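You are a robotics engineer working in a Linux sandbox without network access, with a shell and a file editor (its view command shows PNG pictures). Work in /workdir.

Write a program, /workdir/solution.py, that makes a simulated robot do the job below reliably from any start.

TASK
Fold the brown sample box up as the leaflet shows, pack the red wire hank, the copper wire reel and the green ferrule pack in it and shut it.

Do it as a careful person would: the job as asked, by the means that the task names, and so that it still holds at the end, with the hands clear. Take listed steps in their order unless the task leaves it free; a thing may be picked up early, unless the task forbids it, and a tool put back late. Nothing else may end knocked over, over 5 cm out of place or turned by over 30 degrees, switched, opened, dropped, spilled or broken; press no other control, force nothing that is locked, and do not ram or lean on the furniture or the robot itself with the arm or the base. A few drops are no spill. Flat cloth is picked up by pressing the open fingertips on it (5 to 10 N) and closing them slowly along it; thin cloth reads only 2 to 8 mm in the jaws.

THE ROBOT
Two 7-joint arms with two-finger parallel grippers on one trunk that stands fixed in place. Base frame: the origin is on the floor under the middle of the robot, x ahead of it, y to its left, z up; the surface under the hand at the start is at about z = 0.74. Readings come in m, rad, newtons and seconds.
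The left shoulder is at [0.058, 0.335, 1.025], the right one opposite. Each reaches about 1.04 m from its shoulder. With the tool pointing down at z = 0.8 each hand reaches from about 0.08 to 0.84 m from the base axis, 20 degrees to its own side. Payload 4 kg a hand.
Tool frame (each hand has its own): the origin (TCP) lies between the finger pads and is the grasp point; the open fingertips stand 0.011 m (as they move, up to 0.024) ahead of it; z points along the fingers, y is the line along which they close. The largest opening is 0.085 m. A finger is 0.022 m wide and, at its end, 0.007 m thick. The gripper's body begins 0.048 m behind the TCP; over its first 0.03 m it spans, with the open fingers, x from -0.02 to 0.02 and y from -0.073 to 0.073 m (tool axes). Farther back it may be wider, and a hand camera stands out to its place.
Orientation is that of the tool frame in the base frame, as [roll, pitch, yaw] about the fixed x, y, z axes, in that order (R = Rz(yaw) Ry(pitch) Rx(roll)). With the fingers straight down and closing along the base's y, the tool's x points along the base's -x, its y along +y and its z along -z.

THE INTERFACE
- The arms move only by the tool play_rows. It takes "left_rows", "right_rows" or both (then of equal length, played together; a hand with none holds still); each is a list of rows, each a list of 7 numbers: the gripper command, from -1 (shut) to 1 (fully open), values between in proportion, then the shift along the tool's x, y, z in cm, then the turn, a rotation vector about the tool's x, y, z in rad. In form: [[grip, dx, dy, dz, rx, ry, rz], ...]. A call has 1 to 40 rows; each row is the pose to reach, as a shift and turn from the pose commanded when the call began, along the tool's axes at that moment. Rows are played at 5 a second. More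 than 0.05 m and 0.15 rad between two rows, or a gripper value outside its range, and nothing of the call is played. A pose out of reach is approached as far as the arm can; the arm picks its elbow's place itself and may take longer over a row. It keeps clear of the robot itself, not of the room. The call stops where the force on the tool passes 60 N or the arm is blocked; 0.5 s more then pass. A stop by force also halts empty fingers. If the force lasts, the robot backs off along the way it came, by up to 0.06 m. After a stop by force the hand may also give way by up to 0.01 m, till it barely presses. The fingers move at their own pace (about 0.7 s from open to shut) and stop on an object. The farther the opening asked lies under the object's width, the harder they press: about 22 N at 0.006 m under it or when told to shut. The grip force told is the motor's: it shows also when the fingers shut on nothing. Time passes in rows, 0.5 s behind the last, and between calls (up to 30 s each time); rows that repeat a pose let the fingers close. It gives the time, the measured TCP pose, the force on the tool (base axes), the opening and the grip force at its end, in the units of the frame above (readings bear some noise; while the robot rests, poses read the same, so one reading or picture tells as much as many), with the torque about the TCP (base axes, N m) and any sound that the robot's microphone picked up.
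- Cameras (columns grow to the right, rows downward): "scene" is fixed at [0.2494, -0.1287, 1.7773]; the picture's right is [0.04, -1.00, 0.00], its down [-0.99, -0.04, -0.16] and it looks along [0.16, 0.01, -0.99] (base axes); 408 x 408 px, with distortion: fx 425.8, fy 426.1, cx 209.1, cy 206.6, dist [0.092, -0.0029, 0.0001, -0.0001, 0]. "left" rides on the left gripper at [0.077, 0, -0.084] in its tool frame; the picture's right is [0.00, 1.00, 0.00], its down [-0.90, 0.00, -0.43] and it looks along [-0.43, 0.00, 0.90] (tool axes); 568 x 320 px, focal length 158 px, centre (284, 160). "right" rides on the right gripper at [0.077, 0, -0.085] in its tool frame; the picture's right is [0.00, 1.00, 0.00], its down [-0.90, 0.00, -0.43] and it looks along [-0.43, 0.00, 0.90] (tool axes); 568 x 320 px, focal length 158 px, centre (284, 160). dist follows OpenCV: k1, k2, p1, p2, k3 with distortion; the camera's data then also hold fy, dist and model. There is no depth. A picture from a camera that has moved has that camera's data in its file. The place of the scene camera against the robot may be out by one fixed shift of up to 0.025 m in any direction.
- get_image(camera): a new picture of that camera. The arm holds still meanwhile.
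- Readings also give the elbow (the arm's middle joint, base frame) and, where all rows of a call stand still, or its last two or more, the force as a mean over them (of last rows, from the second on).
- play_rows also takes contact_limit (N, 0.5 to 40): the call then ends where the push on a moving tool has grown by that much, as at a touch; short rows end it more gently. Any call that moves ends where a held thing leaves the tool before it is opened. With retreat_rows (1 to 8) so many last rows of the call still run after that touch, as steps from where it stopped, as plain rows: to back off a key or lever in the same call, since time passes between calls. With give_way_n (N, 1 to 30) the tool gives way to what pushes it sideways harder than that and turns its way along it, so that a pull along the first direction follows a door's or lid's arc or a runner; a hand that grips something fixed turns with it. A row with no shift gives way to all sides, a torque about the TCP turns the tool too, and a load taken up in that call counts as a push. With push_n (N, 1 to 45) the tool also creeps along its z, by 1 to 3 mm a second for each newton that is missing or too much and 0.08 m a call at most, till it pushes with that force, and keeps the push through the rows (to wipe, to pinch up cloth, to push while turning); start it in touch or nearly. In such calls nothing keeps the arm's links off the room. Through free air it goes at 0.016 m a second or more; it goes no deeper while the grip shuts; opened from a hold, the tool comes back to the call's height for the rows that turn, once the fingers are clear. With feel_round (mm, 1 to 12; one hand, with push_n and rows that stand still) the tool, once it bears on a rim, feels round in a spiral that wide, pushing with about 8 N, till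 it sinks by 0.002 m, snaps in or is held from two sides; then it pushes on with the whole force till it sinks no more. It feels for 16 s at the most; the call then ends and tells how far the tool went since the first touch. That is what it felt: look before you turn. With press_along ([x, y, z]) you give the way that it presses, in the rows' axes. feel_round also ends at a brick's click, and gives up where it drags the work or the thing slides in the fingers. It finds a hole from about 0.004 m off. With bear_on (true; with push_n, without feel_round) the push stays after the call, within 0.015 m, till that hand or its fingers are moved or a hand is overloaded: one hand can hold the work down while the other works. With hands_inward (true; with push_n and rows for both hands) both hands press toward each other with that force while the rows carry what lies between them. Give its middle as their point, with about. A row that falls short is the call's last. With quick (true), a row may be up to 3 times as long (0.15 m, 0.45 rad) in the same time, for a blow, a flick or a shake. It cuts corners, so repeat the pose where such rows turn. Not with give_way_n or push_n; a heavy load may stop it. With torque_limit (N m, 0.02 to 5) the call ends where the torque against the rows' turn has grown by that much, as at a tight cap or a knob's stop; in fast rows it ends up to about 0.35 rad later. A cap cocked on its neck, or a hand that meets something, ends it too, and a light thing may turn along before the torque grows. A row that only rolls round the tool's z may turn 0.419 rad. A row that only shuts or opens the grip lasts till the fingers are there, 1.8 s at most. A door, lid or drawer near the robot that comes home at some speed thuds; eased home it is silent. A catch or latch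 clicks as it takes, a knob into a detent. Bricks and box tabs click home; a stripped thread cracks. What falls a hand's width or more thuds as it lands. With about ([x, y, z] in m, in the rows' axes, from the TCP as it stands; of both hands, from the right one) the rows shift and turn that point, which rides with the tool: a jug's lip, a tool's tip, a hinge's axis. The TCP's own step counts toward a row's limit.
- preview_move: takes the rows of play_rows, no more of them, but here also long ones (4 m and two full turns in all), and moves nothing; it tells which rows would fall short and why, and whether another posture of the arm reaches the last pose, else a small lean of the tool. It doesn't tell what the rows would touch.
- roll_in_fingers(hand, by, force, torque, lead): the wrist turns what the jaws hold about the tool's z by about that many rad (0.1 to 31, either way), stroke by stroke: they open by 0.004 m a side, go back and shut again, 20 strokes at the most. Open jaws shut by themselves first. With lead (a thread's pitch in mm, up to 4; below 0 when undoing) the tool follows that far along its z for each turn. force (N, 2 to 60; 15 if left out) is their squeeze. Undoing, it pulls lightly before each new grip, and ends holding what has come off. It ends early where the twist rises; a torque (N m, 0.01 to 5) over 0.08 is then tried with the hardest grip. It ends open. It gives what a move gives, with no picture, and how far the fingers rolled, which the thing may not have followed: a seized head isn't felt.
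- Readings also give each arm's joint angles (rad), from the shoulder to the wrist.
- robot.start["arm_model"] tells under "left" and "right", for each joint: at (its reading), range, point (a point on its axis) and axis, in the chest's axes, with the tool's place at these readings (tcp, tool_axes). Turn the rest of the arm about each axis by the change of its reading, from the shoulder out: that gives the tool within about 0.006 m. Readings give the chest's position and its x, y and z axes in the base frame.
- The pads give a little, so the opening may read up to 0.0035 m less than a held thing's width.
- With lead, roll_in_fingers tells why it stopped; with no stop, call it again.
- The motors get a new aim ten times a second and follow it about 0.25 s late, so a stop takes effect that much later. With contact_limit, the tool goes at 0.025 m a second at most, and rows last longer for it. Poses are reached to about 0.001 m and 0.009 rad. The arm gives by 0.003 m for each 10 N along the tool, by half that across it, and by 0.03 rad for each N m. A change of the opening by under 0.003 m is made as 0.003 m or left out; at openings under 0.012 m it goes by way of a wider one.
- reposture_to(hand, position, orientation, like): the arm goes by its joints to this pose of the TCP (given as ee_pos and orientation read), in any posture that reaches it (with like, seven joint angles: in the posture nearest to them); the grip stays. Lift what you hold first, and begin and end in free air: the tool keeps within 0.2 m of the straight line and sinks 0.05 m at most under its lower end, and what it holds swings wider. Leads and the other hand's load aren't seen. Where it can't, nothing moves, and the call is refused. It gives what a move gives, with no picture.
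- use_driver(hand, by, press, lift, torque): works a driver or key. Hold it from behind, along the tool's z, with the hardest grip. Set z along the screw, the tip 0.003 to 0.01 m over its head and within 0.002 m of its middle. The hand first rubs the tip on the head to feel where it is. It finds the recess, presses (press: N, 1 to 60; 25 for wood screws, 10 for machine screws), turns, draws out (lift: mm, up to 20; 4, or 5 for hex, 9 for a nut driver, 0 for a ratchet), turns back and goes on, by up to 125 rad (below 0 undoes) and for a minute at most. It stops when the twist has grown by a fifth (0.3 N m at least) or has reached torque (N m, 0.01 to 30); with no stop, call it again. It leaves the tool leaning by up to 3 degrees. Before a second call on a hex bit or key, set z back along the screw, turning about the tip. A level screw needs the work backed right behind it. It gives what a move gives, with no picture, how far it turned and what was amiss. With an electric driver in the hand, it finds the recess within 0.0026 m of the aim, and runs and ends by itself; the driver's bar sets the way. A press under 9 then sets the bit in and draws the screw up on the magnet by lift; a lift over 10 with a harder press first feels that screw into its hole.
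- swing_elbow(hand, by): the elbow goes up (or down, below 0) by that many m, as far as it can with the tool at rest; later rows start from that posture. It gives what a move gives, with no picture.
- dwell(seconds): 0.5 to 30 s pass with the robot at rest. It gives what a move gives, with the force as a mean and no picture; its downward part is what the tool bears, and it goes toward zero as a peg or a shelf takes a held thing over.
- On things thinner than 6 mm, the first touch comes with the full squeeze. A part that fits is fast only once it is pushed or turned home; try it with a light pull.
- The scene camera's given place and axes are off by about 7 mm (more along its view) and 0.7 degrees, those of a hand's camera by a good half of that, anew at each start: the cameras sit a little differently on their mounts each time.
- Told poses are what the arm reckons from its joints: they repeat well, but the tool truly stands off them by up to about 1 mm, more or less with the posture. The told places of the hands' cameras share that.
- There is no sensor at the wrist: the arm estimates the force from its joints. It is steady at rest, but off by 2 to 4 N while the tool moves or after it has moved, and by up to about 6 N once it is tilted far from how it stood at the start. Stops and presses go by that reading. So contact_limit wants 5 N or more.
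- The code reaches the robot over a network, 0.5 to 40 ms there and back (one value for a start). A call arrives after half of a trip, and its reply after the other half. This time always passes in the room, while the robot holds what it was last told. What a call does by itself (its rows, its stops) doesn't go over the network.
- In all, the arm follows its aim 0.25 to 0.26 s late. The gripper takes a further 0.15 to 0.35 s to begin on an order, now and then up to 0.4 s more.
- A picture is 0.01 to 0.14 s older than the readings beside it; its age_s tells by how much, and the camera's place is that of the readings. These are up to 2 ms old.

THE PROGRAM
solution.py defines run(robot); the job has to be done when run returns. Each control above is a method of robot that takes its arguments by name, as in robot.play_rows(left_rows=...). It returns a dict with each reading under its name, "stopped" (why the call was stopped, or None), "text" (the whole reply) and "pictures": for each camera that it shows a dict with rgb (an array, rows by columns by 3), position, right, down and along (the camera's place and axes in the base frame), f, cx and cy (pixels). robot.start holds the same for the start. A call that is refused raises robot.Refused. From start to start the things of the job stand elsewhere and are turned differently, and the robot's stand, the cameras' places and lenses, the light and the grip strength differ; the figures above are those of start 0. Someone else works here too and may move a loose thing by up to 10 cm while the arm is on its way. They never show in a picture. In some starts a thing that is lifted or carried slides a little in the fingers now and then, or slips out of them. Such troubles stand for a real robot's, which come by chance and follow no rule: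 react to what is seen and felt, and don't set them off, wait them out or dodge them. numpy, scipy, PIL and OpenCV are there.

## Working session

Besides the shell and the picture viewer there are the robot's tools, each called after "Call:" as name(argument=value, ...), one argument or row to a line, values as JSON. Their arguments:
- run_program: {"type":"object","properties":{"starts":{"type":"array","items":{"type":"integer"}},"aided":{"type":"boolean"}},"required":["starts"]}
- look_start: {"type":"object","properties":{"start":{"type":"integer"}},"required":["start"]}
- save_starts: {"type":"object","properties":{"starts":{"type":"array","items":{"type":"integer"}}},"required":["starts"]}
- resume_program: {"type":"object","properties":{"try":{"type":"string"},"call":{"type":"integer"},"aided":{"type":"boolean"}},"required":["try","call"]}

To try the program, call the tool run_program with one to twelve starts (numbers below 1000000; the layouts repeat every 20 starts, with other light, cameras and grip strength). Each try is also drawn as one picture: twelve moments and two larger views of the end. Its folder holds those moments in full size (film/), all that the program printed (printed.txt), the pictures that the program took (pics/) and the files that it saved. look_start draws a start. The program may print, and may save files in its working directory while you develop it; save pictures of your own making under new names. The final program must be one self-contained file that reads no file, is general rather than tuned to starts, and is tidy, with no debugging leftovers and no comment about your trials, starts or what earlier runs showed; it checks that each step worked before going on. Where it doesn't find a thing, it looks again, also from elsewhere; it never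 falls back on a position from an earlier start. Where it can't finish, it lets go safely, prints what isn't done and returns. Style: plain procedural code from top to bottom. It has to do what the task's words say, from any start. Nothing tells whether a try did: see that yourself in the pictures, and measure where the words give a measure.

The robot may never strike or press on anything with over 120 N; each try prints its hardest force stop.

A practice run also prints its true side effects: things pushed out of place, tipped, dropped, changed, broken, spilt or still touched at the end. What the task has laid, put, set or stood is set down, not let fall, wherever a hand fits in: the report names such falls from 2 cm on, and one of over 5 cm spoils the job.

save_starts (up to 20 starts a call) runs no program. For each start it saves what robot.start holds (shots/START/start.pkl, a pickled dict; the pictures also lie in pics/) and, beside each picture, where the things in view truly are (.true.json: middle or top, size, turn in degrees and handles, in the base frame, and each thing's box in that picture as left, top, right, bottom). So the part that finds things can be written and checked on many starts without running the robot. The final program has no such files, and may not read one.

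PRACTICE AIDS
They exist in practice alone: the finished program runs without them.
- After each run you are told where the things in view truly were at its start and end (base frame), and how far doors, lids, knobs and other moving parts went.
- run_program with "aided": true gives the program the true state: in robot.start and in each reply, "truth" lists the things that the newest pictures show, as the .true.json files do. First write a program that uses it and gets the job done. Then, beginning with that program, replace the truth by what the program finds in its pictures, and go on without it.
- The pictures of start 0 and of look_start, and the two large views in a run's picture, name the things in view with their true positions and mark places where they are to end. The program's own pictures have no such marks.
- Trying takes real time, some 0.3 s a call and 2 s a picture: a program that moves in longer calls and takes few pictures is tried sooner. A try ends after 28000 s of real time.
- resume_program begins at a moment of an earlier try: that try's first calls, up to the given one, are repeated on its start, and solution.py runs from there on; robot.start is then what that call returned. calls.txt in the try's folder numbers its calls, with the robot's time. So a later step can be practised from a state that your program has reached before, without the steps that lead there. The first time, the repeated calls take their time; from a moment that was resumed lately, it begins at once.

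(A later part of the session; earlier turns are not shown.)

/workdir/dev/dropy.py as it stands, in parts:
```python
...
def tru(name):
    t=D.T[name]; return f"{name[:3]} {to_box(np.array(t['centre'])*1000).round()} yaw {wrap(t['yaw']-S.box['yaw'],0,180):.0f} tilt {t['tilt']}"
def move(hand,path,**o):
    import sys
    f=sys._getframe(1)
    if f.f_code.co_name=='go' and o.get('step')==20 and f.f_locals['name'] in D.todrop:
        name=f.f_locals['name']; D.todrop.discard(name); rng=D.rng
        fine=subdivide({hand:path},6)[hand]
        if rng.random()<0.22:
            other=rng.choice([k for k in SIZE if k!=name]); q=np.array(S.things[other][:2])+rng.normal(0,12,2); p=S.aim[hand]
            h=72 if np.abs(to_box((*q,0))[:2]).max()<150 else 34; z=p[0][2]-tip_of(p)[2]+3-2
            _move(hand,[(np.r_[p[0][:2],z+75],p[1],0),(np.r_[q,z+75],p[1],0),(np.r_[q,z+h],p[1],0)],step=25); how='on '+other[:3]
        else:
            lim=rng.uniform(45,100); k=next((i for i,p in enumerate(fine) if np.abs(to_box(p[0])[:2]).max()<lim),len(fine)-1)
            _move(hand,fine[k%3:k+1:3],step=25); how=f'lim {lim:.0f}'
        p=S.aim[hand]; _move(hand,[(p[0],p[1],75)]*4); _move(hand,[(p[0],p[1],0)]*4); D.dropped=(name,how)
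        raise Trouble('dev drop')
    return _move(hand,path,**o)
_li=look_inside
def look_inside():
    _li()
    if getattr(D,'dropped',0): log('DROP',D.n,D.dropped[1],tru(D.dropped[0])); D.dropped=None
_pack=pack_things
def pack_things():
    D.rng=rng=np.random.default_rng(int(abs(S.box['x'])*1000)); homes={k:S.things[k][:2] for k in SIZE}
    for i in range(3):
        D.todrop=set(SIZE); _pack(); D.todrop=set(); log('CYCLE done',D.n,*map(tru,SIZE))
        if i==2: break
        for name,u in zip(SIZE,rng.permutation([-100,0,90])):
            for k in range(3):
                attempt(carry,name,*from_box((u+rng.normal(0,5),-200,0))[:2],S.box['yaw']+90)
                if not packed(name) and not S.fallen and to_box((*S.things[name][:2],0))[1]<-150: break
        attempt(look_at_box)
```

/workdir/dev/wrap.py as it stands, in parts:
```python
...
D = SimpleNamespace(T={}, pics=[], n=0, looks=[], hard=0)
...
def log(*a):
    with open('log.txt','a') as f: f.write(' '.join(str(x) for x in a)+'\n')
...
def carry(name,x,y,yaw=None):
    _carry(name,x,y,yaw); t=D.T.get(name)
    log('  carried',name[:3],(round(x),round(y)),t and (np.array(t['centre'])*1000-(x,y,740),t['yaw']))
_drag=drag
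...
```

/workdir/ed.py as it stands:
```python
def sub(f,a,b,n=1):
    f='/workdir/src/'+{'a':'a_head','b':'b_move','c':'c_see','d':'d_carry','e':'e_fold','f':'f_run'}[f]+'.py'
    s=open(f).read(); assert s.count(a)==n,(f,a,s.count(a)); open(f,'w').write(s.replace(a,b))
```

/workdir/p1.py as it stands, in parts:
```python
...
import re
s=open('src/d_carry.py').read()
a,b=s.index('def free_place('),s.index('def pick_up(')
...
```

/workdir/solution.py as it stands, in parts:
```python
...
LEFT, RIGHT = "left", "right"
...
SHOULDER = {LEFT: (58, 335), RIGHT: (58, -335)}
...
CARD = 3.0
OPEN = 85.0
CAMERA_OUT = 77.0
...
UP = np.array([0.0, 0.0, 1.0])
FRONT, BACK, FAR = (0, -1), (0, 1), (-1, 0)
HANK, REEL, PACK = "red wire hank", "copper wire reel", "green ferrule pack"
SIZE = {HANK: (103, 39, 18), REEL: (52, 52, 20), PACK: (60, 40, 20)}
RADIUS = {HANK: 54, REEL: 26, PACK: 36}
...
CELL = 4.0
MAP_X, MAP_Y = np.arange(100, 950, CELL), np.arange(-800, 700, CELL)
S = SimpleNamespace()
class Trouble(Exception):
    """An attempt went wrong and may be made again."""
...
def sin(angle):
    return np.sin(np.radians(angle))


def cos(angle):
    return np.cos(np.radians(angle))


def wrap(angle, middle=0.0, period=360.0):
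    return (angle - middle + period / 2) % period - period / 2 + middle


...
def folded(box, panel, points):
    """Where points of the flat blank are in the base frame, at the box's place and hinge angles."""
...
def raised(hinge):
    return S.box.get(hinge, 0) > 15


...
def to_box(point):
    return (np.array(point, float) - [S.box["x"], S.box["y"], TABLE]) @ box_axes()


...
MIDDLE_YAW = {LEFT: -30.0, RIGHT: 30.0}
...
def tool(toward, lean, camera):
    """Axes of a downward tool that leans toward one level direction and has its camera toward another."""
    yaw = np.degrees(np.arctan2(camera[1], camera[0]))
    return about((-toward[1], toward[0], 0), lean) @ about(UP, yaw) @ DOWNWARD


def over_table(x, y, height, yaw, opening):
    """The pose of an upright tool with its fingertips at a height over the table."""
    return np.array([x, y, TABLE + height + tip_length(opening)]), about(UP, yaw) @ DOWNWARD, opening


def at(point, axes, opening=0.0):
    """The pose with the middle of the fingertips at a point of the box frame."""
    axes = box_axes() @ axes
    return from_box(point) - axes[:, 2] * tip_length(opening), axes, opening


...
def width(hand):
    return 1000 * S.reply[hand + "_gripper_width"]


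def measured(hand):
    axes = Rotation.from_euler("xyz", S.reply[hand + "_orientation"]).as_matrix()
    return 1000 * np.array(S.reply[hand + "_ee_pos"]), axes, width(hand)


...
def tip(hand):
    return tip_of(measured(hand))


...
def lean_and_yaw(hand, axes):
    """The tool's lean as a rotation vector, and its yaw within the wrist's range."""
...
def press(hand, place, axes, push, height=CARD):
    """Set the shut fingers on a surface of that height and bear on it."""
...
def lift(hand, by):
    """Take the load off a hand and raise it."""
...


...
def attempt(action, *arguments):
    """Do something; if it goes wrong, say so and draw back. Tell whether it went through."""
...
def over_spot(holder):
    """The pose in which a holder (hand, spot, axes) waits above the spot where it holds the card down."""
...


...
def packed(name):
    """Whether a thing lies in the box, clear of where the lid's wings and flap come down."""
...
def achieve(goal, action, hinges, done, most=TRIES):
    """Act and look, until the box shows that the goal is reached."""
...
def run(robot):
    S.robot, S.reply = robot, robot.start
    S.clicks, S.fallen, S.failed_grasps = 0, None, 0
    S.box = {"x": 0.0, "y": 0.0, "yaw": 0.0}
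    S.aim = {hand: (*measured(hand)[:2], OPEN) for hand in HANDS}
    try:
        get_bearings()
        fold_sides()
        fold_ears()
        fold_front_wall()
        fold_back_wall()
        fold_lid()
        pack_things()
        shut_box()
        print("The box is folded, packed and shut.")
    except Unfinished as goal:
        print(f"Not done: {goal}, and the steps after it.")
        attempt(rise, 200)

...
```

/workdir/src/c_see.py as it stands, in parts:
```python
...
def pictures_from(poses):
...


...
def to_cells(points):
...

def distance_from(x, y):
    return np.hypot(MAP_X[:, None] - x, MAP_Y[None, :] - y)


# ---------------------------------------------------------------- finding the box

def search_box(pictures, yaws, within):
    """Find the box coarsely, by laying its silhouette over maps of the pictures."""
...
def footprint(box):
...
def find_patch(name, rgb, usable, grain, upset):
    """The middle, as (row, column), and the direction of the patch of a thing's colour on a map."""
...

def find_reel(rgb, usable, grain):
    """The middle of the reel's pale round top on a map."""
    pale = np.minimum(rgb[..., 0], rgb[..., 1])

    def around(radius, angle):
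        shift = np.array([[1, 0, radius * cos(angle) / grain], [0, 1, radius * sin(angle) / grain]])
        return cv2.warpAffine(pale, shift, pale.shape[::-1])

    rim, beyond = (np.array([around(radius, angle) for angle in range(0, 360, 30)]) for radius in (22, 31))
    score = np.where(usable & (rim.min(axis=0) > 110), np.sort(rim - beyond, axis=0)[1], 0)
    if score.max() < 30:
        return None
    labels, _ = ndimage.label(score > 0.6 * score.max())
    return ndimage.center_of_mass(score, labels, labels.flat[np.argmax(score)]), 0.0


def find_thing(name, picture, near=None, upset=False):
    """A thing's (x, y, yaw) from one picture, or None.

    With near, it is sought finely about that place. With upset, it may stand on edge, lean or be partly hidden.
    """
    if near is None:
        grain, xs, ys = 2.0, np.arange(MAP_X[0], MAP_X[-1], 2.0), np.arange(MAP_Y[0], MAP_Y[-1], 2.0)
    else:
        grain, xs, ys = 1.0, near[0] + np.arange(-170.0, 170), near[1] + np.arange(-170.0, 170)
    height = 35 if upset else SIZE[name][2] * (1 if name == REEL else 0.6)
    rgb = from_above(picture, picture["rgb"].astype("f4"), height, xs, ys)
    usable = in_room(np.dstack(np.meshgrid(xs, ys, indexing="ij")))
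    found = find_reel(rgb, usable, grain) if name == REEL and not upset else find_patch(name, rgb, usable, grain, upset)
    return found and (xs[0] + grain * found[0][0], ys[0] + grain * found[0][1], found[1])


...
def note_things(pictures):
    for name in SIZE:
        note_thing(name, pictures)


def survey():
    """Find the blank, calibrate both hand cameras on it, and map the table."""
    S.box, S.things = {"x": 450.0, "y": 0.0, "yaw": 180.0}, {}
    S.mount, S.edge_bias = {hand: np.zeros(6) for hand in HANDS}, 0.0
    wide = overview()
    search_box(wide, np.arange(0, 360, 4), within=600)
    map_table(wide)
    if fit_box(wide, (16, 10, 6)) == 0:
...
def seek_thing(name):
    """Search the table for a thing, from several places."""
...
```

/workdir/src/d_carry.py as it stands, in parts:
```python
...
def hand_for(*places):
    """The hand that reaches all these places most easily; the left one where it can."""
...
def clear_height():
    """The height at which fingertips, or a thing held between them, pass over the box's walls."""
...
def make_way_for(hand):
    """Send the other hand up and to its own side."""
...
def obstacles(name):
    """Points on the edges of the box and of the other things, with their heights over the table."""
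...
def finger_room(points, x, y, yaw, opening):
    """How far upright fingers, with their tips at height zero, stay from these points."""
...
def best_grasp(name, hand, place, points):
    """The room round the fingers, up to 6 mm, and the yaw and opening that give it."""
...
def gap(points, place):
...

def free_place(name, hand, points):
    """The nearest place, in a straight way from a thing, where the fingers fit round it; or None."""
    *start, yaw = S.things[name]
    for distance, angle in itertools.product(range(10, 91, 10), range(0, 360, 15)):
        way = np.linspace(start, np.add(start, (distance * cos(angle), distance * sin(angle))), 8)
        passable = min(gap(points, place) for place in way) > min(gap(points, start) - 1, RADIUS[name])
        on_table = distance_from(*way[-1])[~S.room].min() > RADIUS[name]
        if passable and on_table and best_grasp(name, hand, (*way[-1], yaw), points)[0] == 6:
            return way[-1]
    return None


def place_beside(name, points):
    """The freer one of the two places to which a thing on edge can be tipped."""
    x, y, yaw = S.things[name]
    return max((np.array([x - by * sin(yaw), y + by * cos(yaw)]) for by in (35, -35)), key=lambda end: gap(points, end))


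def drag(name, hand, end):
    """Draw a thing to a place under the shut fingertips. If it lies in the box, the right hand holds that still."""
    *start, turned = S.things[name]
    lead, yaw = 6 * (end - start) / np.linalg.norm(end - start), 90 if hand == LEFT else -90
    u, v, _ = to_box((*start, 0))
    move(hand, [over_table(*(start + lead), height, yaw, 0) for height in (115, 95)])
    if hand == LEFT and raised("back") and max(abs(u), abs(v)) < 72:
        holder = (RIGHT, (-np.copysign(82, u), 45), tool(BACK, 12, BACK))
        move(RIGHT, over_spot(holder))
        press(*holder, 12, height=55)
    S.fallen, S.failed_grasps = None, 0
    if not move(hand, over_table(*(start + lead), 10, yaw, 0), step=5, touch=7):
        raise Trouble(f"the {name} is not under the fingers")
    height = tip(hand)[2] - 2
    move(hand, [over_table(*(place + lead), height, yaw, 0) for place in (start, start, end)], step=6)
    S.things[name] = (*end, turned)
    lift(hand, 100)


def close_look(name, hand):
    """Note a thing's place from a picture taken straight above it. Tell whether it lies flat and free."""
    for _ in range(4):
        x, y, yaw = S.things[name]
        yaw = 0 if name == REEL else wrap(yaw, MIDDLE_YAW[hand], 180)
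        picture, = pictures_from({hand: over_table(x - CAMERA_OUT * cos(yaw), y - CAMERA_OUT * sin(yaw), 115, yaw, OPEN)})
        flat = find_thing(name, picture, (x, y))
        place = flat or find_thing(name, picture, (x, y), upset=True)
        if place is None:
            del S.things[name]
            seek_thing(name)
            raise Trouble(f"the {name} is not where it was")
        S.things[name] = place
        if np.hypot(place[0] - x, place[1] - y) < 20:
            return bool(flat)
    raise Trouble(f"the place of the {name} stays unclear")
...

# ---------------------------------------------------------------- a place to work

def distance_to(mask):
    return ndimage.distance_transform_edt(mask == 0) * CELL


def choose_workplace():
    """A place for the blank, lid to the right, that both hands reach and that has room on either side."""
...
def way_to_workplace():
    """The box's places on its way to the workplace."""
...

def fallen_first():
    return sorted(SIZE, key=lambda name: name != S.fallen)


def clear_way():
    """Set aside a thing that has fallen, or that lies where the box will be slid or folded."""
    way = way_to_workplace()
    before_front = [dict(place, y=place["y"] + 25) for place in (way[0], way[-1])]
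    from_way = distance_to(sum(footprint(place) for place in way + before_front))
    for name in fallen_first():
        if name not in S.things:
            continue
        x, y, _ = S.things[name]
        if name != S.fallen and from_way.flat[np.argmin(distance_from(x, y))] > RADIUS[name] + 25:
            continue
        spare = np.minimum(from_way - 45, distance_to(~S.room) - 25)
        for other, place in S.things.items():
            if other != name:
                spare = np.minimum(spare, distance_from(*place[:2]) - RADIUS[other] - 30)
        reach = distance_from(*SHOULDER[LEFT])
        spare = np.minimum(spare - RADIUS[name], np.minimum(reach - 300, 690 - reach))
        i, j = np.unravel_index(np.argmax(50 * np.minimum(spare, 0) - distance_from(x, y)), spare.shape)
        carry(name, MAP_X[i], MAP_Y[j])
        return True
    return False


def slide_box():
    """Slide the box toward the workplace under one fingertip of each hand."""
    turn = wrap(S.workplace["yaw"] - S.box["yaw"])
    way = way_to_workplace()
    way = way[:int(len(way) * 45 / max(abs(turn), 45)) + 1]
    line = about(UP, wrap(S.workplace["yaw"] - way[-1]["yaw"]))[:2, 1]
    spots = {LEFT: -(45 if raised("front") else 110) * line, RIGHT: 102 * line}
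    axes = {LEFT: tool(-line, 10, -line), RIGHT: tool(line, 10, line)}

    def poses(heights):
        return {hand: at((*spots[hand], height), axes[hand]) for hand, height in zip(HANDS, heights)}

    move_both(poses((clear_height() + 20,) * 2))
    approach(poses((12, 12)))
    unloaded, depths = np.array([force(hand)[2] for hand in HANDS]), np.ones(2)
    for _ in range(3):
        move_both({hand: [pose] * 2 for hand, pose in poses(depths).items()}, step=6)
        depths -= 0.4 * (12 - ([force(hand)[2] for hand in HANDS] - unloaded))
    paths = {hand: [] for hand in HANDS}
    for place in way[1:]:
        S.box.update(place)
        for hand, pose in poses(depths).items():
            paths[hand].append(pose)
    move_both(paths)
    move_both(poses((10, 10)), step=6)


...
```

```bash
cd /workdir && cat > p2.py <<'E'
from ed import sub
s=open('src/c_see.py').read()
a,b=s.index('def find_reel('),s.index('def find_thing(')
s=s[:a]+'''def find_reel(rgb, usable, grain):
    """The middle of the reel's round top on a map: its rim is untinted, and paler than what lies round it."""
    red, green, _ = np.moveaxis(rgb, 2, 0)
    pale = np.log(np.dstack([np.minimum(red, green), rgb.min(axis=2)]) + 10)
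    tinted = (np.minimum(red, green) < np.maximum(50, 0.65 * np.maximum(red, green))).astype("f4")

    def around(image, radius):
        shifts = [np.c_[np.eye(2), radius / grain * np.array([cos(a), sin(a)])] for a in range(0, 360, 30)]
        return np.array([cv2.warpAffine(image, shift, red.shape[::-1], borderMode=cv2.BORDER_REPLICATE)
                         for shift in shifts])

    paler = np.sort((around(pale, 22) - around(pale, 31)).max(axis=3), axis=0)[1]
    score = np.where(usable & (around(tinted, 22).max(axis=0) < 0.5), paler, 0)
    if score.max() < 0.45:
        return None
    labels, _ = ndimage.label(score > 0.6 * score.max())
    return ndimage.center_of_mass(score, labels, labels.flat[np.argmax(score)]), 0.0


'''+s[b:]
open('src/c_see.py','w').write(s)
sub('c','height = 35 if upset','height = 45 if upset')
sub('c','''    found = find_reel(rgb, usable, grain) if name == REEL and not upset else find_patch(name, rgb, usable, grain, upset)
''','''    found = find_reel(rgb, usable, grain) if name == REEL else None
    if not found and (upset or name != REEL):
        found = find_patch(name, rgb, usable, grain, upset)
''')
s=open('src/d_carry.py').read()
a,b=s.index('def free_place('),s.index('# ---------------------------------------------------------------- a place to work')
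s=s[:a]+'''def place_beside(name, points):
    """The freer one of the two places to which a thing on edge can be tipped."""
    x, y, yaw = S.things[name]
    return max((np.array([x - by * sin(yaw), y + by * cos(yaw)]) for by in (35, -35)), key=lambda end: gap(points, end))


def place_with_room(name, hand, points):
    """The nearest place, in a straight way from a thing, where the fingers fit round it best."""
    *start, yaw = S.things[name]
    most_room, best = 0, place_beside(name, points)
    for distance, angle in itertools.product(range(10, 91, 10), range(0, 360, 15)):
        way = np.linspace(start, np.add(start, (distance * cos(angle), distance * sin(angle))), 8)
        passable = min(gap(points, place) for place in way) > min(gap(points, start) - 1, 32)
        if passable and distance_from(*way[-1])[~S.room].min() > RADIUS[name]:
            room = best_grasp(name, hand, (*way[-1], yaw), points)[0]
            if room > most_room:
                most_room, best = room, way[-1]
    return best


def place_aside(name, taken):
    """The nearest place for a thing that is well clear of a part of the map and of the other things."""
    spare = np.minimum(distance_to(taken) - 45, distance_to(~S.room) - 25)
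    for other, place in S.things.items():
        if other != name:
            spare = np.minimum(spare, distance_from(*place[:2]) - RADIUS[other] - 30)
    reach = distance_from(*SHOULDER[LEFT])
    spare = np.minimum(spare - RADIUS[name], np.minimum(reach - 300, 690 - reach))
    merit = 50 * np.minimum(spare, 0) - distance_from(*S.things[name][:2])
    i, j = np.unravel_index(np.argmax(merit), merit.shape)
    return MAP_X[i], MAP_Y[j]


def floor_under(name):
    return CARD if np.abs(to_box((*S.things[name][:2], 0))[:2]).max() < 82 else 0


def close_look(name, hand):
    """Note a thing's place from a picture taken straight above it. Tell whether it seems to lie flat and free."""
    for _ in range(4):
        x, y, yaw = S.things[name]
        yaw = 0 if name == REEL else wrap(yaw, MIDDLE_YAW[hand], 180)
        pose = over_table(x - CAMERA_OUT * cos(yaw), y - CAMERA_OUT * sin(yaw), 115, yaw, OPEN)
        picture, = pictures_from({hand: pose})
        flat = find_thing(name, picture, (x, y))
        place = flat or find_thing(name, picture, (x, y), upset=True)
        if place is None:
            del S.things[name]
            seek_thing(name)
            raise Trouble(f"the {name} is not where it was")
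        S.things[name] = place
        if np.hypot(place[0] - x, place[1] - y) < 20:
            return bool(flat)
    raise Trouble(f"the place of the {name} stays unclear")


def touch_top(name, hand, off_middle=0):
    """Set the shut fingertips on a thing, and tell the height of its top."""
    place, yaw = np.add(S.things[name][:2], off_middle), 90 if hand == LEFT else -90
    move(hand, [over_table(*place, height, yaw, 0) for height in (115, 95)])
    if not move(hand, over_table(*place, 10, yaw, 0), step=5, touch=7):
        raise Trouble(f"the {name} is not under the fingers")
    return tip(hand)[2]


def drag(name, hand, end):
    """Draw a thing to a place under the shut fingertips. If it lies in the box, the right hand holds that still."""
    *start, yaw = S.things[name]
    way = end - start
    ahead = way / np.linalg.norm(way)
    touch_top(name, hand, 4 * ahead)
    u, v, _ = to_box((*start, 0))
    if hand == LEFT and raised("back") and max(abs(u), abs(v)) < 72:
        holder = (RIGHT, (-np.copysign(82, u), 45), tool(BACK, 12, BACK))
        move(RIGHT, over_spot(holder))
        press(*holder, 12, height=55)
    position, axes, _ = S.aim[hand]
    move(hand, [(position + (*by, -2), axes, 0) for by in ((0, 0), (0, 0), way + 4 * ahead)], step=6)
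    S.things[name] = (*end, yaw)
    lift(hand, 100)


def pick_up(name, hand, yaw, opening, floor):
    """Grip a thing with the fingertips just over a height. It is unsettled till it has been set down in its place."""
    x, y, _ = S.things[name]
    S.unsettled = name
    move(hand, [over_table(x, y, height, yaw, opening) for height in (115, max(clear_height(), floor + 30))])
    if move(hand, over_table(x, y, floor + 4, yaw, opening), step=5, touch=9) and tip(hand)[2] > floor + 9:
        raise Trouble(f"a finger came down on something beside the {name}")
    position, axes, _ = over_table(x, y, floor + 3, yaw, opening - 15)
    move(hand, [(position, axes, 0)] * 4)
    if not 12 < width(hand) < opening - 3:
        raise Trouble(f"the {name} is not in the fingers")


def move_holding(name, hand, path, **options):
    """Move a hand with a thing in it, and keep track of the thing's place in case it falls."""
    held = width(hand)
    try:
        move(hand, [(*pose[:2], 0) for pose in path], **options)
    finally:
        position, axes, _ = measured(hand)
        S.things[name] = (*position[:2], lean_and_yaw(hand, axes)[1])
    if width(hand) < held - 8:
        raise Trouble(f"the {name} slipped out of the fingers")


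def let_go(hand):
    position, axes, held = measured(hand)
    move(hand, [(position, axes, held + 11)] * 4)
    move(hand, [(position - back * axes[:, 2], axes, held + 11) for back in (30, 110)], step=15)


def lay_flat(name, hand, top):
    """Deal with a thing that stands on edge, leans or lies on another.

    It is pinched by its top and let go on the bare table at a slant from which it topples flat. Where
    the fingers do not fit, and every other time, it is tipped over by a fingertip instead.
    """
    (x, y, yaw), (length, breadth, thickness), points = S.things[name], SIZE[name], obstacles(name)
    grasps = [(wrap(yaw + turn, MIDDLE_YAW[hand], 180), span + 12, camera_toward)
              for turn, span, camera_toward in ((0, breadth, FAR), (90, length, BACK), (0, thickness, FAR))]
    grasps = [g for g in grasps if g[1] < OPEN and finger_room(points - (top - 17) * UP, x, y, *g[:2]) >= 0]
    if not grasps or S.fumbles % 2 == 0 or (name == REEL and top > 48 and S.fumbles == 1):
        drag(name, hand, place_beside(name, points))
        return
    yaw, opening, camera_toward = grasps[0]
    u, v, _ = to_box((*place_aside(name, footprint(S.box)), 0))
    slanted = tool(FRONT, 33, camera_toward)
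    pick_up(name, hand, yaw, opening, top - 17)
    move_holding(name, hand, [over_table(x, y, 115, yaw, 0)], step=12)
    move_holding(name, hand, [at((u, v, height), slanted) for height in (115, 70)], step=20)
    move_holding(name, hand, [at((u, v, 5), slanted)], step=4, touch=7)
    let_go(hand)


def carry(name, x, y, yaw=None):
    """Pick a thing up and set it down at a place; without a yaw it stays turned as it is.

    A thing that is upset, or leaves no room for the fingers, is only laid flat or drawn free.
    """
    if name not in S.things:
        seek_thing(name)
    hand = hand_for(S.things[name], (x, y))
    make_way_for(hand)
    flat, floor = close_look(name, hand), floor_under(name)
    S.fumbles += 1
    if name == S.unsettled or not flat:
        top = touch_top(name, hand)
        lift(hand, 100 - top)
        if not flat or top > floor + SIZE[name][2] + 6:
            lay_flat(name, hand, top)
            return
    points = obstacles(name)
    room, old_yaw, opening = best_grasp(name, hand, S.things[name], points)
    if room < 0:
        drag(name, hand, place_with_room(name, hand, points))
        return
    pick_up(name, hand, old_yaw, opening, floor)
    yaw = old_yaw if yaw is None else wrap(yaw, MIDDLE_YAW[hand], 180)
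    route, held = np.linspace(S.things[name][:2], (x, y), 21), width(hand)
    from_box_edge = ndimage.map_coordinates(distance_to(footprint(S.box)), to_cells(route).T[::-1], order=1)
    heights = 3 + np.where(ndimage.binary_dilation(from_box_edge < RADIUS[name] + 25), clear_height(), 34)
    move_holding(name, hand, [over_table(*route[0], z, old_yaw, held) for z in (floor + 11, heights[0])], step=12)
    move_holding(name, hand, [over_table(*place, z, turned, held) for place, z, turned
                              in zip(route, heights, np.linspace(old_yaw, yaw, len(route)))], step=20)
    move_holding(name, hand, [over_table(x, y, -1, yaw, held)], step=4, touch=7)
    let_go(hand)
    S.unsettled, S.fumbles = None, 0


def needs_settling(name):
    """Whether a thing has fallen or was fumbled, and it is still worth trying to set it down properly."""
    return name == S.unsettled and S.fumbles < 8


def unsettled_first():
    return sorted(SIZE, key=needs_settling, reverse=True)


'''+s[b:]
a,b=s.index('def fallen_first('),s.index('def slide_box(')
s=s[:a]+'''def clear_way():
    """Set aside a thing that has fallen, or that lies where the box will be slid or folded."""
    way = way_to_workplace()
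    before_front = [dict(place, y=place["y"] + 25) for place in (way[0], way[-1])]
    taken = sum(footprint(place) for place in way + before_front)
    for name in unsettled_first():
        if name not in S.things:
            continue
        if needs_settling(name) or distance_from(*S.things[name][:2])[taken > 0].min() < RADIUS[name] + 25:
            carry(name, *place_aside(name, taken))
            return True
    return False


'''+s[b:]
s=s.replace('''def distance_to(mask):
    return ndimage.distance_transform_edt(mask == 0) * CELL


''','')
open('src/d_carry.py','w').write(s)
sub('c','''def distance_from(x, y):
    return np.hypot(MAP_X[:, None] - x, MAP_Y[None, :] - y)
''','''def distance_from(x, y):
    return np.hypot(MAP_X[:, None] - x, MAP_Y[None, :] - y)


def distance_to(mask):
    return ndimage.distance_transform_edt(mask == 0) * CELL
''')
sub('e','''    for name in fallen_first():
        if name == S.fallen or not''','''    for name in unsettled_first():
        if needs_settling(name) or not''')
sub('e','''    for name in SIZE:
        place = find_thing(name, picture, near=(S.box["x"], S.box["y"]))
        if place:
            S.things[name] = place
        elif packed(name):
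            S.fallen = S.fallen or name


def all_packed():
    return attempt(look_inside) and not S.fallen and all(map(packed, SIZE))
''','''    seen = {name: find_thing(name, picture, near=(S.box["x"], S.box["y"])) for name in SIZE}
    S.things.update({name: place for name, place in seen.items() if place})
    for name in SIZE:
        if packed(name) and not seen[name]:
            S.unsettled = S.unsettled or name
            raise Trouble(f"the {name} is not to be seen lying in the box")


def all_packed():
    return attempt(look_inside) and all(packed(name) and not needs_settling(name) for name in SIZE)
''')
sub('f','S.clicks, S.fallen, S.failed_grasps = 0, None, 0','S.clicks, S.unsettled, S.fumbles = 0, None, 0')
E
python3 p2.py; python3 - <<'E'
s=open('/workdir/dev/dropy.py').read()
s=s.replace("f.f_code.co_name=='go' and o.get('step')==20 and","f.f_code.co_name=='move_holding' and len(path)>10 and").replace("not S.fallen","not S.unsettled")
s=s.replace("    _li()\n    if getattr(D,'dropped',0): log('DROP',D.n,D.dropped[1],tru(D.dropped[0])); D.dropped=None","    try: _li()\n    finally:\n        if getattr(D,'dropped',0): log('DROP',D.n,D.dropped[1],tru(D.dropped[0])); D.dropped=None")
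s=s.replace("for k in range(3):\n                attempt(carry","for k in range(4):\n                attempt(carry").replace("rng.random()<0.22","rng.random()<0.15").replace("D.todrop=set(SIZE); _pack()","D.todrop=set(SIZE); achieve('packing',pack_next,[],all_packed,most=24)")
s+='''
_lay=lay_flat
def lay_flat(name,hand,top):
    log('lay',f'top {top:.0f} f{S.fumbles}'); _lay(name,hand,top); log('laid',tru(name))
'''
open('/workdir/dev/dropy.py','w').write(s)
s=open('/workdir/dev/wrap.py').read()
s=s.replace("""log('  carried',name[:3],""","""S.fumbles or log('  carried',name[:3],""")
open('/workdir/dev/wrap.py','w').write(s)
E
./mk x=dropy; grep -n "S.fallen\|failed_grasps\|free_place" solution.py
```

```text
(no output)
```

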